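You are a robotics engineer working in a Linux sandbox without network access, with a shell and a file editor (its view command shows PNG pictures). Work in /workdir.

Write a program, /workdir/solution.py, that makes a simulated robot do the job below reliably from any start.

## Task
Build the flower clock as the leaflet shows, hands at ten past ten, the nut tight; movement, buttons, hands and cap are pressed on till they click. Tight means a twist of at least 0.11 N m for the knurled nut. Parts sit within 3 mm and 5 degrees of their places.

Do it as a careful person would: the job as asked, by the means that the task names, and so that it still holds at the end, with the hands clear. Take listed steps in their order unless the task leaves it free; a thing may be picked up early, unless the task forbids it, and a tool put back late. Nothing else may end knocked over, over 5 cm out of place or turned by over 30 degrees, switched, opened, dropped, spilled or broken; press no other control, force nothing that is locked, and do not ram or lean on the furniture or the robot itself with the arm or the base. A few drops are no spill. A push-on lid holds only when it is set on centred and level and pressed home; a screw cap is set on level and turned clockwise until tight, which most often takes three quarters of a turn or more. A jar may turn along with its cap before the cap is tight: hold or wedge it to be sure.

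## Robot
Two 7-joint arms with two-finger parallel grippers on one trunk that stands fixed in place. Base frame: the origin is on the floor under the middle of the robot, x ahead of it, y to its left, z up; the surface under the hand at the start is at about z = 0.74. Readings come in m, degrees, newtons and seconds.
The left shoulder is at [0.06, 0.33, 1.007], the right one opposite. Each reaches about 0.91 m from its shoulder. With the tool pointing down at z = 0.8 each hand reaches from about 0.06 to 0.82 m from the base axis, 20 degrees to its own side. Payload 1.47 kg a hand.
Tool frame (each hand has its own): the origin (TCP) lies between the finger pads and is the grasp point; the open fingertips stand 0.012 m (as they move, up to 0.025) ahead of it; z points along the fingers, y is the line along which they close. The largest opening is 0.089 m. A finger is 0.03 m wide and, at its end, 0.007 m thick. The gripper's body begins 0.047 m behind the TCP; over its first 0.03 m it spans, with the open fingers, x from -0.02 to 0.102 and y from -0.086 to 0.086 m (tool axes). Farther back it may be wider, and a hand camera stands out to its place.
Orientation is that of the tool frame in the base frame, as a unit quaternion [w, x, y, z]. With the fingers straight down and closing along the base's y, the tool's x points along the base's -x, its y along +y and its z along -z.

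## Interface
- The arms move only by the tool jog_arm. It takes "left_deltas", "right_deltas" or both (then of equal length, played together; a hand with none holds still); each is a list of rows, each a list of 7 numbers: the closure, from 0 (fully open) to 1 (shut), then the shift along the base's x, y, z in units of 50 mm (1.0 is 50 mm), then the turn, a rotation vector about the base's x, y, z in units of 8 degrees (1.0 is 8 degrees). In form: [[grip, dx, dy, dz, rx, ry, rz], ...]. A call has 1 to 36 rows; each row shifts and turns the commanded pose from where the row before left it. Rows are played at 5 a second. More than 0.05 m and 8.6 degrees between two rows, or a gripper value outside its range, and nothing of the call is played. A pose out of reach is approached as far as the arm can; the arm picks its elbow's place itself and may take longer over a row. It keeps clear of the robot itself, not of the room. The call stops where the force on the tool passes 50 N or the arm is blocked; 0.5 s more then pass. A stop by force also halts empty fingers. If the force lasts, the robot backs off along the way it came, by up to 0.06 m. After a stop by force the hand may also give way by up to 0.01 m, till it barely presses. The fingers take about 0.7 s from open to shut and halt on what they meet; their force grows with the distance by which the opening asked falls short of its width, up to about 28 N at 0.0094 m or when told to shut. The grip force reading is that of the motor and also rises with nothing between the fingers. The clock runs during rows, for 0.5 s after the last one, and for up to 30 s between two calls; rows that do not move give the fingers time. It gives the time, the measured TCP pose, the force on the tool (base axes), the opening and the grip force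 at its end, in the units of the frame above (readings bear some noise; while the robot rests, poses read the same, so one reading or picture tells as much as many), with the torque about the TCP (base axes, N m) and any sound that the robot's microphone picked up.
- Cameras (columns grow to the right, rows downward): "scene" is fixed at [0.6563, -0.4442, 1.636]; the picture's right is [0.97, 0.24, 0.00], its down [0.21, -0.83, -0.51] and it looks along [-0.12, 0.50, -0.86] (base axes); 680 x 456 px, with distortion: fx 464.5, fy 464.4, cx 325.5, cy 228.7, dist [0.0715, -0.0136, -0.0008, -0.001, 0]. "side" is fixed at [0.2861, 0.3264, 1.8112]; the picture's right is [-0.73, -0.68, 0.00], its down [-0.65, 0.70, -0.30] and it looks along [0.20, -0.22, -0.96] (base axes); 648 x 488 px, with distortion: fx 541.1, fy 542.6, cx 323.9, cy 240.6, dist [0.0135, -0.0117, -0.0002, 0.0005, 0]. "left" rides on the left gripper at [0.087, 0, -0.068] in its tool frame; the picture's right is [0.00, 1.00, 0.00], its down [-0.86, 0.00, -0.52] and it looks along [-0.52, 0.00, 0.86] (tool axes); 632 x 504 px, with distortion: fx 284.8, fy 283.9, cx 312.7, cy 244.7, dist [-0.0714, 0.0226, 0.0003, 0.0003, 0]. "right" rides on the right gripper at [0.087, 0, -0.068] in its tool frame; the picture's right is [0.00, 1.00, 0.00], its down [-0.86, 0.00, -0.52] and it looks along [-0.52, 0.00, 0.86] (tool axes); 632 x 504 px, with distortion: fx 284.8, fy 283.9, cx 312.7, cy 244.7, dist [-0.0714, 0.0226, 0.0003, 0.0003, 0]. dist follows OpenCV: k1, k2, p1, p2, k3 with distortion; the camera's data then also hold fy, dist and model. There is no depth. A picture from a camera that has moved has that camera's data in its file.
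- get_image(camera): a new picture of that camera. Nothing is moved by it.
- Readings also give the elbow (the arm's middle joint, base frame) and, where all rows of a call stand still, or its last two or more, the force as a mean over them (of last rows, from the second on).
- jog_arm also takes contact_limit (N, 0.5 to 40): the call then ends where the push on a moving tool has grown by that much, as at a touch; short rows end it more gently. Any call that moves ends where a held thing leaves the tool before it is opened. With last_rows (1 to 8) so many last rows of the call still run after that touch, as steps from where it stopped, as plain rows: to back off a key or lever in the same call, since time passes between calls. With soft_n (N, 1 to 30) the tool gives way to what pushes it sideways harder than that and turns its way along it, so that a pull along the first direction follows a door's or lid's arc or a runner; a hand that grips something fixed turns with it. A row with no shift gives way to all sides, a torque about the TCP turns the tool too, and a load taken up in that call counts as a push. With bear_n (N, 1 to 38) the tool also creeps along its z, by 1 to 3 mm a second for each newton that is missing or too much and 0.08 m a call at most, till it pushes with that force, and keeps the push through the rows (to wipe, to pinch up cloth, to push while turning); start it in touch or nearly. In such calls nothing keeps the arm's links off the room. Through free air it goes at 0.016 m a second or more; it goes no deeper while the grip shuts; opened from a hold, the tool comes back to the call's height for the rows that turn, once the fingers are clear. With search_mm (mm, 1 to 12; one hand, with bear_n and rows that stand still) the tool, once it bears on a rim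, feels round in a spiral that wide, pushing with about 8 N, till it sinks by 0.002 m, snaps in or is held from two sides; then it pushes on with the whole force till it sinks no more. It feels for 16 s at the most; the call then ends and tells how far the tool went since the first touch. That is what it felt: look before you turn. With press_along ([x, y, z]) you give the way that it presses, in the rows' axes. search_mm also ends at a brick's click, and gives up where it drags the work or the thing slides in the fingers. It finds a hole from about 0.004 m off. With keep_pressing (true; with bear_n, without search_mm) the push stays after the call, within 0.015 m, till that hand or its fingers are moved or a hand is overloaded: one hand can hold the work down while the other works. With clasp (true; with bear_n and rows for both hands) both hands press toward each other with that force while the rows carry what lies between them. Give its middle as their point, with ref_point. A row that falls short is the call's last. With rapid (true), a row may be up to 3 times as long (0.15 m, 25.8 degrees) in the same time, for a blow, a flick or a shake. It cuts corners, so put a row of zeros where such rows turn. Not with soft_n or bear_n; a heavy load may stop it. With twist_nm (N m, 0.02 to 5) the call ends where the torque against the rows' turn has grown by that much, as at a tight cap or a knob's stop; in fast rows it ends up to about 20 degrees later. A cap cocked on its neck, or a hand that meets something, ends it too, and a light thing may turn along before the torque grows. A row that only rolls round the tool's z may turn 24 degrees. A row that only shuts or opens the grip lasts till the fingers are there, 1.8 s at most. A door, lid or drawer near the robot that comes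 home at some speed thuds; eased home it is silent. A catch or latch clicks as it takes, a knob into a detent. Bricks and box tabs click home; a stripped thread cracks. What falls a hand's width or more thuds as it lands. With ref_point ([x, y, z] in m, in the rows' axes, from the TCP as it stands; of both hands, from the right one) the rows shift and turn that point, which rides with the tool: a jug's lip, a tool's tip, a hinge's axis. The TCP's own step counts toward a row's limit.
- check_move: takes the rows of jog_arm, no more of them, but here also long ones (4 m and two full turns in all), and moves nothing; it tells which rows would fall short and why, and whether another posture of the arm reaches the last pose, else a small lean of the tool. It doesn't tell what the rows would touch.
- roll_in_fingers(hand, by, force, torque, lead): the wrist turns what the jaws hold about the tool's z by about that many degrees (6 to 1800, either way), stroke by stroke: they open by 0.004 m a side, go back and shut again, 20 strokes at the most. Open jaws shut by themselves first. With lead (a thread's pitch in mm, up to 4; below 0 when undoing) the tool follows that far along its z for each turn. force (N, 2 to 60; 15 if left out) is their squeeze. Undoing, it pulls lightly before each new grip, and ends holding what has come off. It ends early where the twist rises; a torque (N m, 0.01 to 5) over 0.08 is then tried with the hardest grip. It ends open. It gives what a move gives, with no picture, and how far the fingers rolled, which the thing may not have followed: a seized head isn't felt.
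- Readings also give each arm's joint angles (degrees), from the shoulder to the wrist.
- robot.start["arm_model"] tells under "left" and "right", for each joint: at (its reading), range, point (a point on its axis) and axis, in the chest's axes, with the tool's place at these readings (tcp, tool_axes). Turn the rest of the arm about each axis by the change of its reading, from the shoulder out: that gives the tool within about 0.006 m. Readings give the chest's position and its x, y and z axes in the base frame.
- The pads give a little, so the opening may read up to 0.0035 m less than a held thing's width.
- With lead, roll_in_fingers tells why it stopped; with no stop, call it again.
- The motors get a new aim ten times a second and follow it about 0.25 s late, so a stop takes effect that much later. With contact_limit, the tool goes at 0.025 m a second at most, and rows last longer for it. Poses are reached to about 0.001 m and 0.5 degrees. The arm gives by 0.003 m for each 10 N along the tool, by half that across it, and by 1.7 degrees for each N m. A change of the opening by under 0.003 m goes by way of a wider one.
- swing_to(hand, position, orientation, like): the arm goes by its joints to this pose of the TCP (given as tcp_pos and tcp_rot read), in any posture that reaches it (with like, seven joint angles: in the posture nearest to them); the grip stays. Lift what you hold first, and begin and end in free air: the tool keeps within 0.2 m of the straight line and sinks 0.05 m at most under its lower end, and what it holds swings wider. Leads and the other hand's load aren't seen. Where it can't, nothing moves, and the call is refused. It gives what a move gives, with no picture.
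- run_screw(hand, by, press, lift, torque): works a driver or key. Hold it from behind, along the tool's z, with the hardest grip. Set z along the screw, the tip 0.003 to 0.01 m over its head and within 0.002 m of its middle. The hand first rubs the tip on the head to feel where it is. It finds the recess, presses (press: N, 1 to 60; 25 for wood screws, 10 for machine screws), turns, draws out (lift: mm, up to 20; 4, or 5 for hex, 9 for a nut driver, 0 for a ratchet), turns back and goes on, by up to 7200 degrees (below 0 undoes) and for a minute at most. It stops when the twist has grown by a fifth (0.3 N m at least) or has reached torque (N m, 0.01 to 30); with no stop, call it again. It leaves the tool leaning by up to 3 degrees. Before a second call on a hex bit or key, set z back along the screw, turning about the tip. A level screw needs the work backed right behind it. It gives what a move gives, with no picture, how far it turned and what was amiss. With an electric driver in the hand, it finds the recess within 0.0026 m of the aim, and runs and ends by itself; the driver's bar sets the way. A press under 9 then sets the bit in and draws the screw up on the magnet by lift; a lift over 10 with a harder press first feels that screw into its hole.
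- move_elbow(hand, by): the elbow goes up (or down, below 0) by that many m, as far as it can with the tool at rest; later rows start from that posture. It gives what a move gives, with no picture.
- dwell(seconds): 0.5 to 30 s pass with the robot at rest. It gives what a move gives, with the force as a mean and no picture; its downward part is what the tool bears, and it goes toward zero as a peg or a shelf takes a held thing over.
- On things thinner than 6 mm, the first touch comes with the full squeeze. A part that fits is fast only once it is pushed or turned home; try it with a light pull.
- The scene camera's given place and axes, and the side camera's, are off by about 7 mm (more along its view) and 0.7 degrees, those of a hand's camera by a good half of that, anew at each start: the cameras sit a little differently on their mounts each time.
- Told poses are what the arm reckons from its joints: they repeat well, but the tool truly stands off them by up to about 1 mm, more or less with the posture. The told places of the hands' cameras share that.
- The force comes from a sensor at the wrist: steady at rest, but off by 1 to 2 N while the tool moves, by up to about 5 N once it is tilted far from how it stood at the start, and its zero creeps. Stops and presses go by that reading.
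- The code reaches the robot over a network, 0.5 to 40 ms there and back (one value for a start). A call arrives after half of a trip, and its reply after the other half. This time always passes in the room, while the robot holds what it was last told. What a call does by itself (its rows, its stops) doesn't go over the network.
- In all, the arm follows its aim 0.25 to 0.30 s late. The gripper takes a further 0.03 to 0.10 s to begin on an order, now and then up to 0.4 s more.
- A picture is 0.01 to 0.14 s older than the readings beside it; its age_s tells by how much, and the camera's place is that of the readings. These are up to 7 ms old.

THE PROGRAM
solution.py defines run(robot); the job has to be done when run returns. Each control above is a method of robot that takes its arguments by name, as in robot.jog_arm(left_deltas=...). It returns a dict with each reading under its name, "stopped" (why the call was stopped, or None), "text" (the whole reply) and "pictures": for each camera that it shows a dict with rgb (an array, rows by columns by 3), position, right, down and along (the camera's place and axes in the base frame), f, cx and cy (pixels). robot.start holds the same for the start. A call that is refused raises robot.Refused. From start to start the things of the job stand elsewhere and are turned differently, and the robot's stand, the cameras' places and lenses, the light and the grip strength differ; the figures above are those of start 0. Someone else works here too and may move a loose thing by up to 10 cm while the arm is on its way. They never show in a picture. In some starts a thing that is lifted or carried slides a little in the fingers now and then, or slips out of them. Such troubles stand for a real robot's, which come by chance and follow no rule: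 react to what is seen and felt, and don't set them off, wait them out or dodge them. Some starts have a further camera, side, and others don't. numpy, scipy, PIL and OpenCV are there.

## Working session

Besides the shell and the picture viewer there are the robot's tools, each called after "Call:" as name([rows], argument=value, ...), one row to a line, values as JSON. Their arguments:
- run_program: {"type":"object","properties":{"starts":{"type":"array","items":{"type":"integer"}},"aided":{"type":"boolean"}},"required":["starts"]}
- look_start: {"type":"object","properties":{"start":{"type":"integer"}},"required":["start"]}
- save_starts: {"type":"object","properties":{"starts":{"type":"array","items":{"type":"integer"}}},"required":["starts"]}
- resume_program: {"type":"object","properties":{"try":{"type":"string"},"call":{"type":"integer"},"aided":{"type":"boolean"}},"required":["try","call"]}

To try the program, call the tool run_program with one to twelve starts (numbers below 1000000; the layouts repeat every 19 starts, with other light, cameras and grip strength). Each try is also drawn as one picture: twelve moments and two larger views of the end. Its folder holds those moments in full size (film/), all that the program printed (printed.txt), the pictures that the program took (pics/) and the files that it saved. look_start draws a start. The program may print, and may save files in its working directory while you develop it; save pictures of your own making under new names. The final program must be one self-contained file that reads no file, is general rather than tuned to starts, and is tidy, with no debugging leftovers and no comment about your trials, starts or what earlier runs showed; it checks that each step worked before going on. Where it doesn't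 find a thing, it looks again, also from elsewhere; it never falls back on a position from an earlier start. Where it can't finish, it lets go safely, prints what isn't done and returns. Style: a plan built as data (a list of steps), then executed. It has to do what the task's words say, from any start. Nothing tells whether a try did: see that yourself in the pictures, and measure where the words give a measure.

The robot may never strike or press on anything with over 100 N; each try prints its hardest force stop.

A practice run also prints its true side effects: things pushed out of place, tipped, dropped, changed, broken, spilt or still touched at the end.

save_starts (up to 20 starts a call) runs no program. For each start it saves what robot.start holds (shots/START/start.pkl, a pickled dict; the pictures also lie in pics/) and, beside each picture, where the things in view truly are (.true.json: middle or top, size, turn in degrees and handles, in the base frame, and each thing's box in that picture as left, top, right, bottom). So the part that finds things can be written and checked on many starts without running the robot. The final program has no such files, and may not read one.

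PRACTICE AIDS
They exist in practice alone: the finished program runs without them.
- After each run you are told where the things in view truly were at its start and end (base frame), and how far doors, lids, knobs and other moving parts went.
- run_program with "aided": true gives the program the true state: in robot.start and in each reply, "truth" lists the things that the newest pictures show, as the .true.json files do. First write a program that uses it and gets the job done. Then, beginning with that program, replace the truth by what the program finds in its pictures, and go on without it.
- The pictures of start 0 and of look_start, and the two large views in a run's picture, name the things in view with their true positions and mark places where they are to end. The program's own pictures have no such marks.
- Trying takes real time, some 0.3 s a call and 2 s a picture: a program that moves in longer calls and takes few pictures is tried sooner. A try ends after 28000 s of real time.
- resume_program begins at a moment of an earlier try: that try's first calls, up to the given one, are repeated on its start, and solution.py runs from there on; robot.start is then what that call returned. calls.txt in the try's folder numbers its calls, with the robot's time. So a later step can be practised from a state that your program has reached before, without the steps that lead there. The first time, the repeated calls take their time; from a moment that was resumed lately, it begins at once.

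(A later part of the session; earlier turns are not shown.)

Call:
run_program(starts=[69,70,71,72,73,74,75,76,77,78,79,80])

```text
start 69: the program ran to its end; ended at 712 s after 460 calls; force stops 0; side effects: none; picture: runs/035_start69/film.png
truly, at the start (base frame, m): rubber washer middle [0.432, 0.165, 0.758], turned -90.0 degrees; brass washer middle [0.492, 0.165, 0.758], turned -90.0 degrees; clock dial middle [0.552, 0.32, 0.774], turned -55.0 degrees; clock movement middle [0.664, -0.187, 0.774], turned -176.0 degrees; knurled nut middle [0.43, 0.085, 0.753], turned -79.0 degrees; purple flower button middle [0.583, -0.135, 0.754], turned -14.0 degrees; yellow flower button middle [0.463, -0.193, 0.754], turned -32.0 degrees; pink flower button middle [0.497, -0.244, 0.754], turned 113.0 degrees; blue flower button middle [0.391, -0.401, 0.752], turned 158.0 degrees; purple flower button middle [0.427, -0.003, 0.754], turned -166.0 degrees; yellow flower button middle [0.429, -0.073, 0.754], turned -24.0 degrees; pink flower button middle [0.556, -0.087, 0.754], turned 57.0 degrees; blue flower button middle [0.405, -0.177, 0.754], turned 102.0 degrees; purple flower button middle [0.36, -0.092, 0.745], turned 91.0 degrees; yellow flower button middle [0.669, -0.375, 0.754], turned 49.0 degrees; pink flower button middle [0.444, -0.305, 0.754], turned -79.0 degrees
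truly, at the end (base frame, m): rubber washer middle [0.536, 0.042, 0.774], turned -93.0 degrees; brass washer middle [0.536, 0.042, 0.782], turned -94.0 degrees; clock dial middle [0.535, 0.042, 0.777], turned -94.0 degrees; clock movement middle [0.542, 0.042, 0.782], turned -93.0 degrees; knurled nut middle [0.536, 0.042, 0.787], turned -25.0 degrees; purple flower button middle [0.503, 0.106, 0.786], turned -33.0 degrees; yellow flower button middle [0.595, 0.002, 0.786], turned -81.0 degrees; pink flower button middle [0.575, 0.102, 0.786], turned 109.0 degrees; blue flower button middle [0.6, 0.074, 0.786], turned 77.0 degrees; purple flower button middle [0.607, 0.038, 0.786], turned -170.0 degrees; yellow flower button middle [0.471, 0.01, 0.786], turned -57.0 degrees; pink flower button middle [0.463, 0.046, 0.786], turned 53.0 degrees; blue flower button middle [0.531, -0.03, 0.786], turned 99.0 degrees; purple flower button middle [0.496, -0.018, 0.786], turned 87.0 degrees; yellow flower button middle [0.54, 0.114, 0.786], turned 46.0 degrees; pink flower button middle [0.567, -0.023, 0.786], turned 7.0 degrees
The clock is built.

start 70: the program ran to its end; ended at 778 s after 474 calls; force stops 0; side effects: none; picture: runs/035_start70/film.png
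truly, at the start (base frame, m): rubber washer middle [0.482, 0.165, 0.758], turned -90.0 degrees; brass washer middle [0.542, 0.165, 0.758], turned -90.0 degrees; clock dial middle [0.602, 0.32, 0.774], turned -55.0 degrees; clock movement middle [0.598, -0.153, 0.774], turned 14.0 degrees; knurled nut middle [0.602, 0.165, 0.753], turned -90.0 degrees; purple flower button middle [0.662, -0.354, 0.754], turned 92.0 degrees; yellow flower button middle [0.593, -0.303, 0.754], turned 157.0 degrees; pink flower button middle [0.483, -0.356, 0.754], turned -107.0 degrees; blue flower button middle [0.721, -0.092, 0.754], turned 4.0 degrees; purple flower button middle [0.482, -0.002, 0.754], turned 77.0 degrees; yellow flower button middle [0.518, -0.288, 0.754], turned -52.0 degrees; pink flower button middle [0.493, -0.213, 0.754], turned -104.0 degrees; blue flower button middle [0.595, -0.375, 0.754], turned -32.0 degrees; purple flower button middle [0.736, -0.177, 0.754], turned 35.0 degrees; yellow flower button middle [0.55, -0.396, 0.754], turned -170.0 degrees; pink flower button middle [0.463, -0.085, 0.754], turned -157.0 degrees
truly, at the end (base frame, m): rubber washer middle [0.587, 0.018, 0.774], turned -91.0 degrees; brass washer middle [0.586, 0.018, 0.782], turned -92.0 degrees; clock dial middle [0.586, 0.017, 0.777], turned -91.0 degrees; clock movement middle [0.592, 0.017, 0.782], turned -91.0 degrees; knurled nut middle [0.586, 0.018, 0.787], turned -49.0 degrees; purple flower button middle [0.548, -0.044, 0.786], turned 60.0 degrees; yellow flower button middle [0.523, -0.017, 0.786], turned 125.0 degrees; pink flower button middle [0.623, 0.079, 0.786], turned -154.0 degrees; blue flower button middle [0.524, 0.055, 0.786], turned 48.0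 degrees; purple flower button middle [0.658, 0.016, 0.786], turned 24.0 degrees; yellow flower button middle [0.647, -0.02, 0.786], turned -68.0 degrees; pink flower button middle [0.514, 0.019, 0.786], turned -150.0 degrees; blue flower button middle [0.649, 0.052, 0.786], turned -78.0 degrees; purple flower button middle [0.551, 0.081, 0.786], turned -44.0 degrees; yellow flower button middle [0.588, 0.089, 0.786], turned 174.0 degrees; pink flower button middle [0.62, -0.046, 0.786], turned 172.0 degrees
purple button at 12: the fingers did not close on the part
purple button at 12: the part slipped out of the fingers
purple button at 8: the purple button has slid in the fingers
The clock is built.

start 71: the program ran to its end; ended at 809 s after 506 calls; force stops 0; side effects: none; picture: runs/035_start71/film.png
truly, at the start (base frame, m): rubber washer middle [0.382, 0.165, 0.758], turned -90.0 degrees; brass washer middle [0.442, 0.165, 0.758], turned -90.0 degrees; clock dial middle [0.502, 0.32, 0.774], turned -55.0 degrees; clock movement middle [0.591, -0.192, 0.774], turned 17.0 degrees; knurled nut middle [0.502, 0.165, 0.753], turned -90.0 degrees; purple flower button middle [0.353, -0.016, 0.754], turned 164.0 degrees; yellow flower button middle [0.351, -0.094, 0.754], turned 31.0 degrees; pink flower button middle [0.329, -0.154, 0.745], turned -140.0 degrees; blue flower button middle [0.524, -0.32, 0.754], turned -91.0 degrees; purple flower button middle [0.517, -0.126, 0.754], turned -179.0 degrees; yellow flower button middle [0.429, -0.39, 0.754], turned 105.0 degrees; pink flower button middle [0.334, -0.28, 0.75], turned -84.0 degrees; blue flower button middle [0.452, -0.289, 0.754], turned -1.0 degrees; purple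 flower button middle [0.345, 0.113, 0.754], turned 124.0 degrees; yellow flower button middle [0.335, 0.049, 0.751], turned 77.0 degrees; pink flower button middle [0.591, -0.099, 0.754], turned -145.0 degrees
truly, at the end (base frame, m): rubber washer middle [0.495, 0.023, 0.774], turned -89.0 degrees; brass washer middle [0.495, 0.022, 0.782], turned -119.0 degrees; clock dial middle [0.495, 0.023, 0.777], turned -89.0 degrees; clock movement middle [0.501, 0.023, 0.782], turned -90.0 degrees; knurled nut middle [0.495, 0.023, 0.787], turned -24.0 degrees; purple flower button middle [0.459, -0.04, 0.786], turned 150.0 degrees; yellow flower button middle [0.433, -0.014, 0.786], turned 17.0 degrees; pink flower button middle [0.531, -0.039, 0.786], turned -138.0 degrees; blue flower button middle [0.557, 0.059, 0.786], turned -165.0 degrees; purple flower button middle [0.567, 0.023, 0.786], turned -178.0 degrees; yellow flower button middle [0.557, -0.013, 0.786], turned 61.0 degrees; pink flower button middle [0.53, 0.085, 0.786], turned -91.0 degrees; blue flower button middle [0.432, 0.058, 0.786], turned 90.0 degrees; purple flower button middle [0.458, 0.085, 0.786], turned 126.0 degrees; yellow flower button middle [0.494, 0.095, 0.786], turned 62.0 degrees; pink flower button middle [0.423, 0.022, 0.786], turned -174.0 degrees
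cap: the fingers met something
cap: the fingers met something
cap: the fingers met something
cap: the fingers met something
cap: the fingers met something
cap: the fingers met something
The clock is built.

start 72: the program ran to its end; ended at 731 s after 450 calls; force stops 0; side effects: none; picture: runs/035_start72/film.png
truly, at the start (base frame, m): rubber washer middle [0.382, 0.265, 0.758], turned -90.0 degrees; brass washer middle [0.442, 0.265, 0.758], turned -90.0 degrees; clock dial middle [0.502, 0.42, 0.774], turned -55.0 degrees; clock movement middle [0.531, -0.088, 0.774], turned 88.0 degrees; knurled nut middle [0.502, 0.265, 0.753], turned -90.0 degrees; purple flower button middle [0.744, -0.228, 0.745], turned 4.0 degrees; yellow flower button middle [0.313, -0.097, 0.745], turned 137.0 degrees; pink flower button middle [0.387, -0.256, 0.754], turned 36.0 degrees; blue flower button middle [0.311, 0.104, 0.745], turned -2.0 degrees; purple flower button middle [0.345, 0.035, 0.754], turned 162.0 degrees; yellow flower button middle [0.518, -0.299, 0.754], turned -54.0 degrees; pink flower button middle [0.472, -0.249, 0.754], turned -94.0 degrees; blue flower button middle [0.434, -0.037, 0.754], turned 53.0 degrees; purple flower button middle [0.368, -0.063, 0.754], turned 83.0 degrees; yellow flower button middle [0.638, 0.014, 0.754], turned 96.0 degrees; pink flower button middle [0.617, -0.115, 0.754], turned -73.0 degrees
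truly, at the end (base frame, m): rubber washer middle [0.501, 0.121, 0.774], turned -97.0 degrees; brass washer middle [0.502, 0.121, 0.782], turned -97.0 degrees; clock dial middle [0.502, 0.121, 0.777], turned -97.0 degrees; clock movement middle [0.507, 0.12, 0.782], turned -97.0 degrees; knurled nut middle [0.501, 0.121, 0.787], turned -35.0 degrees; purple flower button middle [0.474, 0.187, 0.786], turned 27.0 degrees; yellow flower button middle [0.436, 0.093, 0.786], turned 116.0 degrees; pink flower button middle [0.53, 0.055, 0.786], turned 90.0 degrees; blue flower button middle [0.568, 0.149, 0.786], turned -69.0 degrees; purple flower button middle [0.574, 0.112, 0.786], turned 155.0 degrees; yellow flower button middle [0.511, 0.192, 0.786], turned -60.0 degrees; pink flower button middle [0.545, 0.178, 0.786], turned -115.0 degrees; blue flower button middle [0.493, 0.049, 0.786], turned 46.0 degrees; purple flower button middle [0.459, 0.063, 0.786], turned 46.0 degrees; yellow flower button middle [0.56, 0.078, 0.786], turned 119.0 degrees; pink flower button middle [0.431, 0.129, 0.786], turned -140.0 degrees
The clock is built.

start 73: the program ran to its end; ended at 805 s after 509 calls; force stops 0; side effects: none; picture: runs/035_start73/film.png
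truly, at the start (base frame, m): rubber washer middle [0.532, 0.115, 0.758], turned -90.0 degrees; brass washer middle [0.592, 0.115, 0.758], turned -90.0 degrees; clock dial middle [0.652, 0.27, 0.774], turned -55.0 degrees; clock movement middle [0.737, -0.228, 0.774], turned 175.0 degrees; knurled nut middle [0.652, 0.115, 0.753], turned -90.0 degrees; purple flower button middle [0.464, -0.307, 0.745], turned -28.0 degrees; yellow flower button middle [0.512, -0.356, 0.754], turned -131.0 degrees; pink flower button middle [0.828, -0.359, 0.745], turned 81.0 degrees; blue flower button middle [0.505, -0.039, 0.754], turned 112.0 degrees; purple flower button middle [0.726, -0.157, 0.754], turned 107.0 degrees; yellow flower button middle [0.479, -0.264, 0.745], turned -4.0 degrees; pink flower button middle [0.472, -0.115, 0.745], turned -12.0 degrees; blue flower button middle [0.517, -0.433, 0.754], turned -89.0 degrees; purple flower button middle [0.519, -0.101, 0.754], turned 112.0 degrees; yellow flower button middle [0.585, -0.43, 0.754], turned -12.0 degrees; pink flower button middle [0.65, -0.138, 0.754], turned -17.0 degrees
truly, at the end (base frame, m): rubber washer middle [0.643, -0.031, 0.774], turned -102.0 degrees; brass washer middle [0.642, -0.03, 0.782], turned -92.0 degrees; clock dial middle [0.642, -0.031, 0.777], turned -92.0 degrees; clock movement middle [0.648, -0.031, 0.782], turned -91.0 degrees; knurled nut middle [0.642, -0.031, 0.787], turned -36.0 degrees; purple flower button middle [0.608, 0.033, 0.786], turned -15.0 degrees; yellow flower button middle [0.579, -0.064, 0.786], turned -148.0 degrees; pink flower button middle [0.68, 0.031, 0.786], turned 79.0 degrees; blue flower button middle [0.581, 0.008, 0.786], turned -144.0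 degrees; purple flower button middle [0.604, -0.092, 0.786], turned 60.0 degrees; yellow flower button middle [0.703, -0.069, 0.786], turned 17.0 degrees; pink flower button middle [0.57, -0.028, 0.786], turned -59.0 degrees; blue flower button middle [0.706, 0.003, 0.786], turned -105.0 degrees; purple flower button middle [0.714, -0.033, 0.786], turned -131.0 degrees; yellow flower button middle [0.645, 0.041, 0.786], turned -14.0 degrees; pink flower button middle [0.676, -0.094, 0.786], turned -18.0 degrees
movement: the movement has slid in the fingers
The clock is built.

start 74: the program ran to its end; ended at 777 s after 469 calls; force stops 0; side effects: none; picture: runs/035_start74/film.png
truly, at the start (base frame, m): rubber washer middle [0.532, 0.215, 0.758], turned -90.0 degrees; brass washer middle [0.592, 0.215, 0.758], turned -90.0 degrees; clock dial middle [0.652, 0.37, 0.774], turned -55.0 degrees; clock movement middle [0.719, -0.133, 0.774], turned -46.0 degrees; knurled nut middle [0.652, 0.215, 0.753], turned -90.0 degrees; purple flower button middle [0.765, -0.307, 0.754], turned -136.0 degrees; yellow flower button middle [0.462, 0.184, 0.745], turned 7.0 degrees; pink flower button middle [0.702, -0.339, 0.754], turned -140.0 degrees; blue flower button middle [0.514, 0.04, 0.754], turned 58.0 degrees; purple flower button middle [0.466, -0.122, 0.745], turned -145.0 degrees; yellow flower button middle [0.673, -0.286, 0.754], turned 24.0 degrees; pink flower button middle [0.569, -0.149, 0.754], turned 123.0 degrees; blue flower button middle [0.598, -0.052, 0.754], turned -90.0 degrees; purple flower button middle [0.605, -0.091, 0.754], turned -93.0 degrees; yellow flower button middle [0.83, -0.228, 0.745], turned -156.0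 degrees; pink flower button middle [0.637, -0.193, 0.754], turned -133.0 degrees
truly, at the end (base frame, m): rubber washer middle [0.649, 0.07, 0.774], turned -90.0 degrees; brass washer middle [0.649, 0.071, 0.782], turned -92.0 degrees; clock dial middle [0.649, 0.07, 0.777], turned -91.0 degrees; clock movement middle [0.654, 0.07, 0.782], turned -91.0 degrees; knurled nut middle [0.648, 0.07, 0.787], turned -32.0 degrees; purple flower button middle [0.612, 0.009, 0.786], turned -153.0 degrees; yellow flower button middle [0.711, 0.033, 0.786], turned 6.0 degrees; pink flower button middle [0.686, 0.132, 0.786], turned -156.0 degrees; blue flower button middle [0.587, 0.108, 0.786], turned 26.0 degrees; purple flower button middle [0.614, 0.134, 0.786], turned -131.0 degrees; yellow flower button middle [0.586, 0.036, 0.786], turned -7.0 degrees; pink flower button middle [0.684, 0.007, 0.786], turned -133.0 degrees; blue flower button middle [0.712, 0.105, 0.786], turned -166.0 degrees; purple flower button middle [0.721, 0.069, 0.786], turned -50.0 degrees; yellow flower button middle [0.65, 0.142, 0.786], turned -127.0 degrees; pink flower button middle [0.577, 0.072, 0.786], turned -165.0 degrees
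The clock is built.

start 75: the program ran to its end; ended at 778 s after 476 calls; force stops 0; side effects: none; picture: runs/035_start75/film.png
truly, at the start (base frame, m): rubber washer middle [0.482, 0.165, 0.758], turned -90.0 degrees; brass washer middle [0.542, 0.165, 0.758], turned -90.0 degrees; clock dial middle [0.602, 0.32, 0.774], turned -55.0 degrees; clock movement middle [0.56, -0.232, 0.774], turned -21.0 degrees; knurled nut middle [0.602, 0.165, 0.753], turned -90.0 degrees; purple flower button middle [0.658, -0.386, 0.754], turned -73.0 degrees; yellow flower button middle [0.436, -0.108, 0.751], turned -63.0 degrees; pink flower button middle [0.527, -0.152, 0.754], turned -116.0 degrees; blue flower button middle [0.4, -0.315, 0.745], turned 116.0 degrees; purple flower button middle [0.663, -0.209, 0.754], turned -46.0 degrees; yellow flower button middle [0.4, -0.377, 0.745], turned 54.0 degrees; pink flower button middle [0.637, -0.088, 0.754], turned -2.0 degrees; blue flower button middle [0.825, -0.252, 0.745], turned -15.0 degrees; purple flower button middle [0.734, -0.149, 0.754], turned -27.0 degrees; yellow flower button middle [0.778, -0.252, 0.745], turned -149.0 degrees; pink flower button middle [0.452, -0.021, 0.754], turned 143.0 degrees
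truly, at the end (base frame, m): rubber washer middle [0.593, 0.022, 0.774], turned -90.0 degrees; brass washer middle [0.592, 0.022, 0.782], turned -90.0 degrees; clock dial middle [0.592, 0.023, 0.777], turned -90.0 degrees; clock movement middle [0.598, 0.022, 0.782], turned -89.0 degrees; knurled nut middle [0.592, 0.022, 0.787], turned -27.0 degrees; purple flower button middle [0.556, 0.085, 0.786], turned -103.0 degrees; yellow flower button middle [0.592, 0.095, 0.786], turned -59.0 degrees; pink flower button middle [0.52, 0.022, 0.786], turned -145.0 degrees; blue flower button middle [0.592, -0.049, 0.786], turned 71.0 degrees; purple flower button middle [0.556, -0.04, 0.786], turned -76.0 degrees; yellow flower button middle [0.654, -0.013, 0.786], turned 99.0 degrees; pink flower button middle [0.628, -0.04, 0.786], turned -17.0 degrees; blue flower button middle [0.654, 0.059, 0.786], turned -11.0 degrees; purple flower button middle [0.664, 0.023, 0.786], turned -27.0 degrees; yellow flower button middle [0.53, -0.014, 0.786], turned -179.0 degrees; pink flower button middle [0.628, 0.085, 0.786], turned 129.0 degrees
blue button at 7: the fingers did not close on the part
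blue button at 7: the fingers did not close on the part
The clock is built.

start 76: the program ran to its end; ended at 715 s after 467 calls; force stops 0; side effects: none; picture: runs/035_start76/film.png
truly, at the start (base frame, m): rubber washer middle [0.432, 0.265, 0.758], turned -90.0 degrees; brass washer middle [0.492, 0.265, 0.758], turned -90.0 degrees; clock dial middle [0.552, 0.42, 0.774], turned -55.0 degrees; clock movement middle [0.658, -0.259, 0.774], turned -93.0 degrees; knurled nut middle [0.552, 0.265, 0.753], turned -90.0 degrees; purple flower button middle [0.674, -0.039, 0.754], turned -77.0 degrees; yellow flower button middle [0.667, -0.097, 0.754], turned 104.0 degrees; pink flower button middle [0.394, 0.033, 0.754], turned -69.0 degrees; blue flower button middle [0.567, -0.044, 0.754], turned -13.0 degrees; purple flower button middle [0.46, -0.256, 0.754], turned 133.0 degrees; yellow flower button middle [0.531, -0.297, 0.754], turned 160.0 degrees; pink flower button middle [0.401, -0.023, 0.754], turned 151.0 degrees; blue flower button middle [0.623, -0.069, 0.754], turned -20.0 degrees; purple flower button middle [0.401, -0.199, 0.754], turned -38.0 degrees; yellow flower button middle [0.485, -0.186, 0.754], turned 83.0 degrees; pink flower button middle [0.576, -0.222, 0.754], turned -10.0 degrees
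truly, at the end (base frame, m): rubber washer middle [0.538, 0.12, 0.774], turned -89.0 degrees; brass washer middle [0.538, 0.12, 0.782], turned -89.0 degrees; clock dial middle [0.538, 0.12, 0.777], turned -89.0 degrees; clock movement middle [0.544, 0.12, 0.782], turned -90.0 degrees; knurled nut middle [0.538, 0.12, 0.787], turned -22.0 degrees; purple flower button middle [0.502, 0.057, 0.786], turned -76.0 degrees; yellow flower button middle [0.476, 0.083, 0.786], turned 75.0 degrees; pink flower button middle [0.573, 0.183, 0.786], turned -83.0 degrees; blue flower button middle [0.538, 0.048, 0.786], turned -12.0 degrees; purple flower button middle [0.61, 0.121, 0.786], turned 134.0 degrees; yellow flower button middle [0.537, 0.192, 0.786], turned 161.0 degrees; pink flower button middle [0.466, 0.119, 0.786], turned 107.0 degrees; blue flower button middle [0.475, 0.155, 0.786], turned -33.0 degrees; purple flower button middle [0.501, 0.182, 0.786], turned 53.0 degrees; yellow flower button middle [0.6, 0.084, 0.786], turned 39.0 degrees; pink flower button middle [0.574, 0.058, 0.786], turned 95.0 degrees
cap: nothing was felt under the cap
The clock is built.

start 77: the program ran to its end; ended at 853 s after 541 calls; force stops 0; side effects: none; picture: runs/035_start77/film.png
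truly, at the start (base frame, m): rubber washer middle [0.482, 0.165, 0.758], turned -90.0 degrees; brass washer middle [0.542, 0.165, 0.758], turned -90.0 degrees; clock dial middle [0.602, 0.32, 0.774], turned -55.0 degrees; clock movement middle [0.524, -0.182, 0.774], turned -62.0 degrees; knurled nut middle [0.602, 0.165, 0.753], turned -90.0 degrees; purple flower button middle [0.611, -0.122, 0.754], turned 149.0 degrees; yellow flower button middle [0.596, -0.358, 0.754], turned -14.0 degrees; pink flower button middle [0.557, -0.407, 0.751], turned 175.0 degrees; blue flower button middle [0.462, -0.048, 0.754], turned -156.0 degrees; purple flower button middle [0.412, -0.148, 0.745], turned 36.0 degrees; yellow flower button middle [0.41, -0.301, 0.745], turned 73.0 degrees; pink flower button middle [0.451, -0.307, 0.754], turned 90.0 degrees; blue flower button middle [0.503, -0.391, 0.754], turned -125.0 degrees; purple flower button middle [0.437, -0.361, 0.751], turned 59.0 degrees; yellow flower button middle [0.548, -0.32, 0.754], turned -159.0 degrees; pink flower button middle [0.53, -0.26, 0.754], turned 110.0 degrees
truly, at the end (base frame, m): rubber washer middle [0.591, 0.022, 0.774], turned -91.0 degrees; brass washer middle [0.591, 0.022, 0.782], turned -91.0 degrees; clock dial middle [0.591, 0.022, 0.777], turned -90.0 degrees; clock movement middle [0.596, 0.022, 0.782], turned -91.0 degrees; knurled nut middle [0.59, 0.022, 0.787], turned -42.0 degrees; purple flower button middle [0.555, -0.04, 0.786], turned 134.0 degrees; yellow flower button middle [0.591, 0.094, 0.786], turned -15.0 degrees; pink flower button middle [0.627, -0.04, 0.786], turned 165.0 degrees; blue flower button middle [0.529, 0.059, 0.786], turned 174.0 degrees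; purple flower button middle [0.663, 0.022, 0.786], turned 65.0 degrees; yellow flower button middle [0.653, -0.014, 0.786], turned 148.0 degrees; pink flower button middle [0.519, 0.023, 0.786], turned 60.0 degrees; blue flower button middle [0.654, 0.058, 0.786], turned -140.0 degrees; purple flower button middle [0.555, 0.085, 0.786], turned 66.0 degrees; yellow flower button middle [0.528, -0.013, 0.786], turned -175.0 degrees; pink flower button middle [0.627, 0.084, 0.786], turned 109.0 degrees
cap: the fingers did not close on the part
The clock is built.

start 78: the program ran to its end; ended at 714 s after 452 calls; force stops 0; side effects: none; picture: runs/035_start78/film.png
truly, at the start (base frame, m): rubber washer middle [0.382, 0.265, 0.758], turned -90.0 degrees; brass washer middle [0.442, 0.265, 0.758], turned -90.0 degrees; clock dial middle [0.502, 0.42, 0.774], turned -55.0 degrees; clock movement middle [0.594, -0.039, 0.774], turned 0.0 degrees; knurled nut middle [0.502, 0.265, 0.753], turned -90.0 degrees; purple flower button middle [0.559, -0.263, 0.754], turned 83.0 degrees; yellow flower button middle [0.347, -0.252, 0.754], turned 72.0 degrees; pink flower button middle [0.528, 0.002, 0.754], turned -95.0 degrees; blue flower button middle [0.356, 0.015, 0.754], turned -9.0 degrees; purple flower button middle [0.442, -0.03, 0.754], turned 68.0 degrees; yellow flower button middle [0.467, -0.29, 0.754], turned 113.0 degrees; pink flower button middle [0.314, -0.18, 0.745], turned -180.0 degrees; blue flower button middle [0.609, -0.246, 0.754], turned 110.0 degrees; purple flower button middle [0.32, 0.19, 0.745], turned 56.0 degrees; yellow flower button middle [0.724, -0.165, 0.745], turned -89.0 degrees; pink flower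 button middle [0.358, -0.084, 0.754], turned 10.0 degrees
truly, at the end (base frame, m): rubber washer middle [0.497, 0.122, 0.774], turned -88.0 degrees; brass washer middle [0.498, 0.122, 0.782], turned -88.0 degrees; clock dial middle [0.498, 0.122, 0.777], turned -88.0 degrees; clock movement middle [0.503, 0.122, 0.782], turned -88.0 degrees; knurled nut middle [0.497, 0.122, 0.787], turned -31.0 degrees; purple flower button middle [0.57, 0.124, 0.786], turned 86.0 degrees; yellow flower button middle [0.562, 0.088, 0.786], turned 29.0 degrees; pink flower button middle [0.532, 0.185, 0.786], turned -92.0 degrees; blue flower button middle [0.435, 0.156, 0.786], turned 113.0 degrees; purple flower button middle [0.464, 0.058, 0.786], turned 56.0 degrees; yellow flower button middle [0.437, 0.084, 0.786], turned 70.0 degrees; pink flower button middle [0.536, 0.061, 0.786], turned -148.0 degrees; blue flower button middle [0.501, 0.05, 0.786], turned 112.0 degrees; purple flower button middle [0.46, 0.183, 0.786], turned 88.0 degrees; yellow flower button middle [0.496, 0.194, 0.786], turned -72.0 degrees; pink flower button middle [0.426, 0.119, 0.786], turned -3.0 degrees
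pink button at 2: the fingers did not close on the part
The clock is built.

start 79: the program ran to its end; ended at 733 s after 468 calls; force stops 0; side effects: none; picture: runs/035_start79/film.png
truly, at the start (base frame, m): rubber washer middle [0.532, 0.215, 0.758], turned -90.0 degrees; brass washer middle [0.592, 0.215, 0.758], turned -90.0 degrees; clock dial middle [0.652, 0.37, 0.774], turned -55.0 degrees; clock movement middle [0.653, -0.076, 0.774], turned 93.0 degrees; knurled nut middle [0.652, 0.215, 0.753], turned -90.0 degrees; purple flower button middle [0.553, -0.343, 0.754], turned 11.0 degrees; yellow flower button middle [0.575, -0.131, 0.754], turned 144.0 degrees; pink flower button middle [0.729, -0.293, 0.754], turned 18.0 degrees; blue flower button middle [0.519, 0.048, 0.754], turned -132.0 degrees; purple flower button middle [0.895, -0.256, 0.745], turned -119.0 degrees; yellow flower button middle [0.486, -0.184, 0.752], turned 29.0 degrees; pink flower button middle [0.617, -0.321, 0.754], turned -155.0 degrees; blue flower button middle [0.59, -0.231, 0.754], turned 152.0 degrees; purple flower button middle [0.581, -0.074, 0.754], turned -99.0 degrees; yellow flower button middle [0.66, -0.338, 0.754], turned -169.0 degrees; pink flower button middle [0.459, -0.076, 0.745], turned -83.0 degrees
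truly, at the end (base frame, m): rubber washer middle [0.637, 0.074, 0.774], turned -90.0 degrees; brass washer middle [0.636, 0.074, 0.782], turned -93.0 degrees; clock dial middle [0.636, 0.074, 0.777], turned -90.0 degrees; clock movement middle [0.642, 0.074, 0.782], turned -90.0 degrees; knurled nut middle [0.636, 0.074, 0.787], turned -30.0 degrees; purple flower button middle [0.6, 0.011, 0.786], turned -19.0 degrees; yellow flower button middle [0.573, 0.038, 0.786], turned 129.0 degrees; pink flower button middle [0.671, 0.136, 0.786], turned 63.0 degrees; blue flower button middle [0.573, 0.11, 0.786], turned -88.0 degrees; purple flower button middle [0.599, 0.136, 0.786], turned -154.0 degrees; yellow flower button middle [0.635, 0.146, 0.786], turned 24.0 degrees; pink flower button middle [0.672, 0.011, 0.786], turned -155.0 degrees; blue flower button middle [0.636, 0.002, 0.786], turned 151.0 degrees; purple flower button middle [0.708, 0.074, 0.786], turned -85.0 degrees; yellow flower button middle [0.698, 0.038, 0.786], turned -108.0 degrees; pink flower button middle [0.564, 0.074, 0.786], turned -113.0 degrees
The clock is built.

start 80: the program ran to its end; ended at 804 s after 486 calls; force stops 0; side effects: none; picture: runs/035_start80/film.png
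truly, at the start (base frame, m): rubber washer middle [0.482, 0.215, 0.758], turned -90.0 degrees; brass washer middle [0.542, 0.215, 0.758], turned -90.0 degrees; clock dial middle [0.602, 0.37, 0.774], turned -55.0 degrees; clock movement middle [0.664, -0.085, 0.774], turned 106.0 degrees; knurled nut middle [0.479, 0.146, 0.753], turned 118.0 degrees; purple flower button middle [0.687, -0.293, 0.754], turned -28.0 degrees; yellow flower button middle [0.622, -0.31, 0.754], turned 86.0 degrees; pink flower button middle [0.526, -0.058, 0.754], turned -165.0 degrees; blue flower button middle [0.681, -0.16, 0.754], turned -121.0 degrees; purple flower button middle [0.42, 0.095, 0.745], turned 31.0 degrees; yellow flower button middle [0.409, -0.089, 0.745], turned 172.0 degrees; pink flower button middle [0.475, -0.047, 0.754], turned 70.0 degrees; blue flower button middle [0.426, -0.026, 0.745], turned 117.0 degrees; purple flower button middle [0.451, -0.306, 0.754], turned -97.0 degrees; yellow flower button middle [0.524, -0.269, 0.754], turned -70.0 degrees; pink flower button middle [0.418, 0.152, 0.745], turned -32.0 degrees
truly, at the end (base frame, m): rubber washer middle [0.594, 0.077, 0.774], turned -91.0 degrees; brass washer middle [0.593, 0.076, 0.782], turned -92.0 degrees; clock dial middle [0.594, 0.077, 0.777], turned -92.0 degrees; clock movement middle [0.599, 0.076, 0.782], turned -92.0 degrees; knurled nut middle [0.593, 0.076, 0.787], turned 170.0 degrees; purple flower button middle [0.666, 0.074, 0.786], turned 29.0 degrees; yellow flower button middle [0.655, 0.039, 0.786], turned 99.0 degrees; pink flower button middle [0.522, 0.079, 0.786], turned 149.0 degrees; blue flower button middle [0.657, 0.111, 0.786], turned -107.0 degrees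; purple flower button middle [0.556, 0.016, 0.786], turned 30.0 degrees; yellow flower button middle [0.53, 0.043, 0.786], turned 155.0 degrees; pink flower button middle [0.632, 0.138, 0.786], turned 53.0 degrees; blue flower button middle [0.532, 0.115, 0.786], turned 70.0 degrees; purple flower button middle [0.56, 0.14, 0.786], turned -38.0 degrees; yellow flower button middle [0.596, 0.149, 0.786], turned -57.0 degrees; pink flower button middle [0.628, 0.013, 0.786], turned -19.0 degrees
brass washer: the brass washer has slid in the fingers
The clock is built.
```

```bash
cd /workdir; ls runs/035_start71 runs/035_start71/film; ls runs/035_start71/pics | tail -30; tail -75 runs/035_start71/calls.txt | cut -c1-260
```

```text
runs/035_start71:
calls.txt
film
film.png
pics
printed.txt
solution.py

runs/035_start71/film:
00_0s.png
01_27s.png
02_73s.png
03_100s.png
04_145s.png
05_194s.png
06_274s.png
07_339s.png
08_469s.png
09_578s.png
10_757s.png
11_809s.png
484_right.json
484_right.png
486_right.json
486_right.png
492_right.json
492_right.png
500_right.json
500_right.png
506_right.json
506_right.png
512_right.json
512_right.png
518_right.json
518_right.png
525_right.json
525_right.png
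527_right.json
527_right.png
529_right.json
529_right.png
531_right.json
531_right.png
535_left.json
535_left.png
543_left.json
543_left.png
545_left.json
545_left.png
552_left.json
552_left.png
432 686.6 s jog_arm
433 687.6 s jog_arm
434 688.8 s jog_arm
435 688.8 s get_image
436 690.7 s jog_arm
437 690.8 s get_image
438 692.6 s jog_arm
439 692.7 s get_image
440 695.6 s jog_arm
441 698.8 s jog_arm
442 699.8 s jog_arm
443 701.4 s jog_arm
444 704.5 s jog_arm
445 704.6 s get_image
446 706.6 s swing_to
447 707.8 s jog_arm
448 710.9 s jog_arm
449 711.9 s jog_arm
450 713.5 s jog_arm
451 716.5 s jog_arm
452 716.5 s get_image
453 718.9 s jog_arm
454 722.2 s jog_arm
455 723.2 s jog_arm
456 724.8 s jog_arm
457 727.7 s jog_arm
458 727.8 s get_image
459 730.1 s jog_arm
460 733.5 s jog_arm
461 734.6 s jog_arm
462 736.2 s jog_arm
463 738.2 s jog_arm
464 738.2 s get_image
465 741.8 s jog_arm
466 744.9 s jog_arm
467 745.9 s jog_arm
468 747.5 s jog_arm
469 750.5 s jog_arm
470 750.5 s get_image
471 754.0 s jog_arm
472 757.1 s jog_arm
473 758.1 s jog_arm
474 759.7 s jog_arm
475 761.7 s jog_arm
476 761.7 s get_image
477 767.0 s jog_arm
478 767.1 s get_image
479 772.4 s jog_arm
480 772.4 s get_image
481 774.5 s jog_arm
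482 774.5 s get_image
483 776.2 s jog_arm
484 779.0 s swing_to
485 782.4 s jog_arm
486 782.5 s get_image
487 785.0 s jog_arm
488 787.2 s swing_to
489 788.4 s jog_arm
490 789.8 s jog_arm
491 792.0 s jog_arm
492 792.9 s jog_arm
493 795.3 s jog_arm
494 795.4 s get_image
495 796.9 s jog_arm
496 796.9 s get_image
497 799.4 s jog_arm
498 800.6 s jog_arm
499 802.1 s jog_arm
500 803.1 s jog_arm
501 804.3 s jog_arm
502 804.3 s get_image
503 805.4 s jog_arm
504 806.2 s jog_arm
505 807.4 s jog_arm
506 809.4 s swing_to
```

View /workdir/runs/035_start71/film.png

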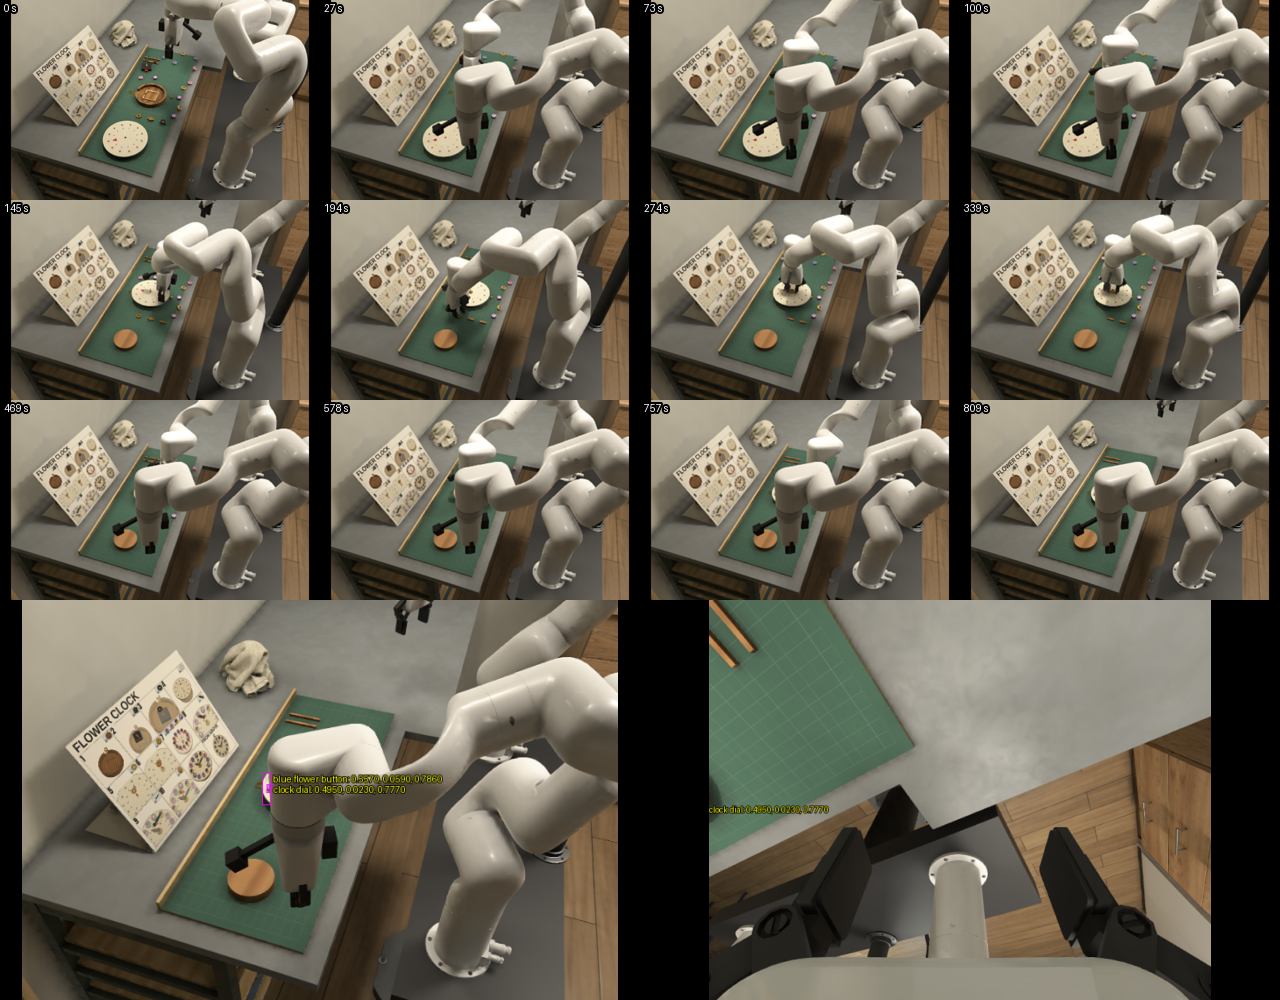

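```bash
cd /workdir && cat > t97.py <<'E'
import sys,glob,cv2,numpy as np
run=sys.argv[1]; tiles=[]
for d in sorted(glob.glob(f'runs/{run}_start*'),key=lambda s:int(s.split('start')[1])):
    f=sorted(glob.glob(d+'/pics/*.png'),key=lambda s:int(s.split('/')[-1].split('_')[0]))[-1]
    im=cv2.imread(f)[20:420,70:560]
    cv2.putText(im,d.split('start')[1]+' '+f.split('/')[-1],(5,20),0,.7,(0,255,255),2); tiles.append(im)
while len(tiles)%4: tiles.append(tiles[0]*0)
cv2.imwrite('v/a.png',np.vstack([np.hstack(tiles[i:i+4]) for i in range(0,len(tiles),4)]))
E
python t97.py 035; python - <<'E'
import cv2,numpy as np,glob
fs=sorted(glob.glob('/workdir/runs/035_start71/pics/*.png'),key=lambda s:int(s.split('/')[-1].split('_')[0]))[-18:-2]
t=[]
for f in fs:
    im=cv2.resize(cv2.imread(f),(474,378)); cv2.putText(im,f.split('/')[-1],(5,20),0,.7,(0,255,255),2); t.append(im)
cv2.imwrite('/workdir/v/b.png',np.vstack([np.hstack(t[i:i+4]) for i in range(0,16,4)]))
E
```

```text
(no output)
```

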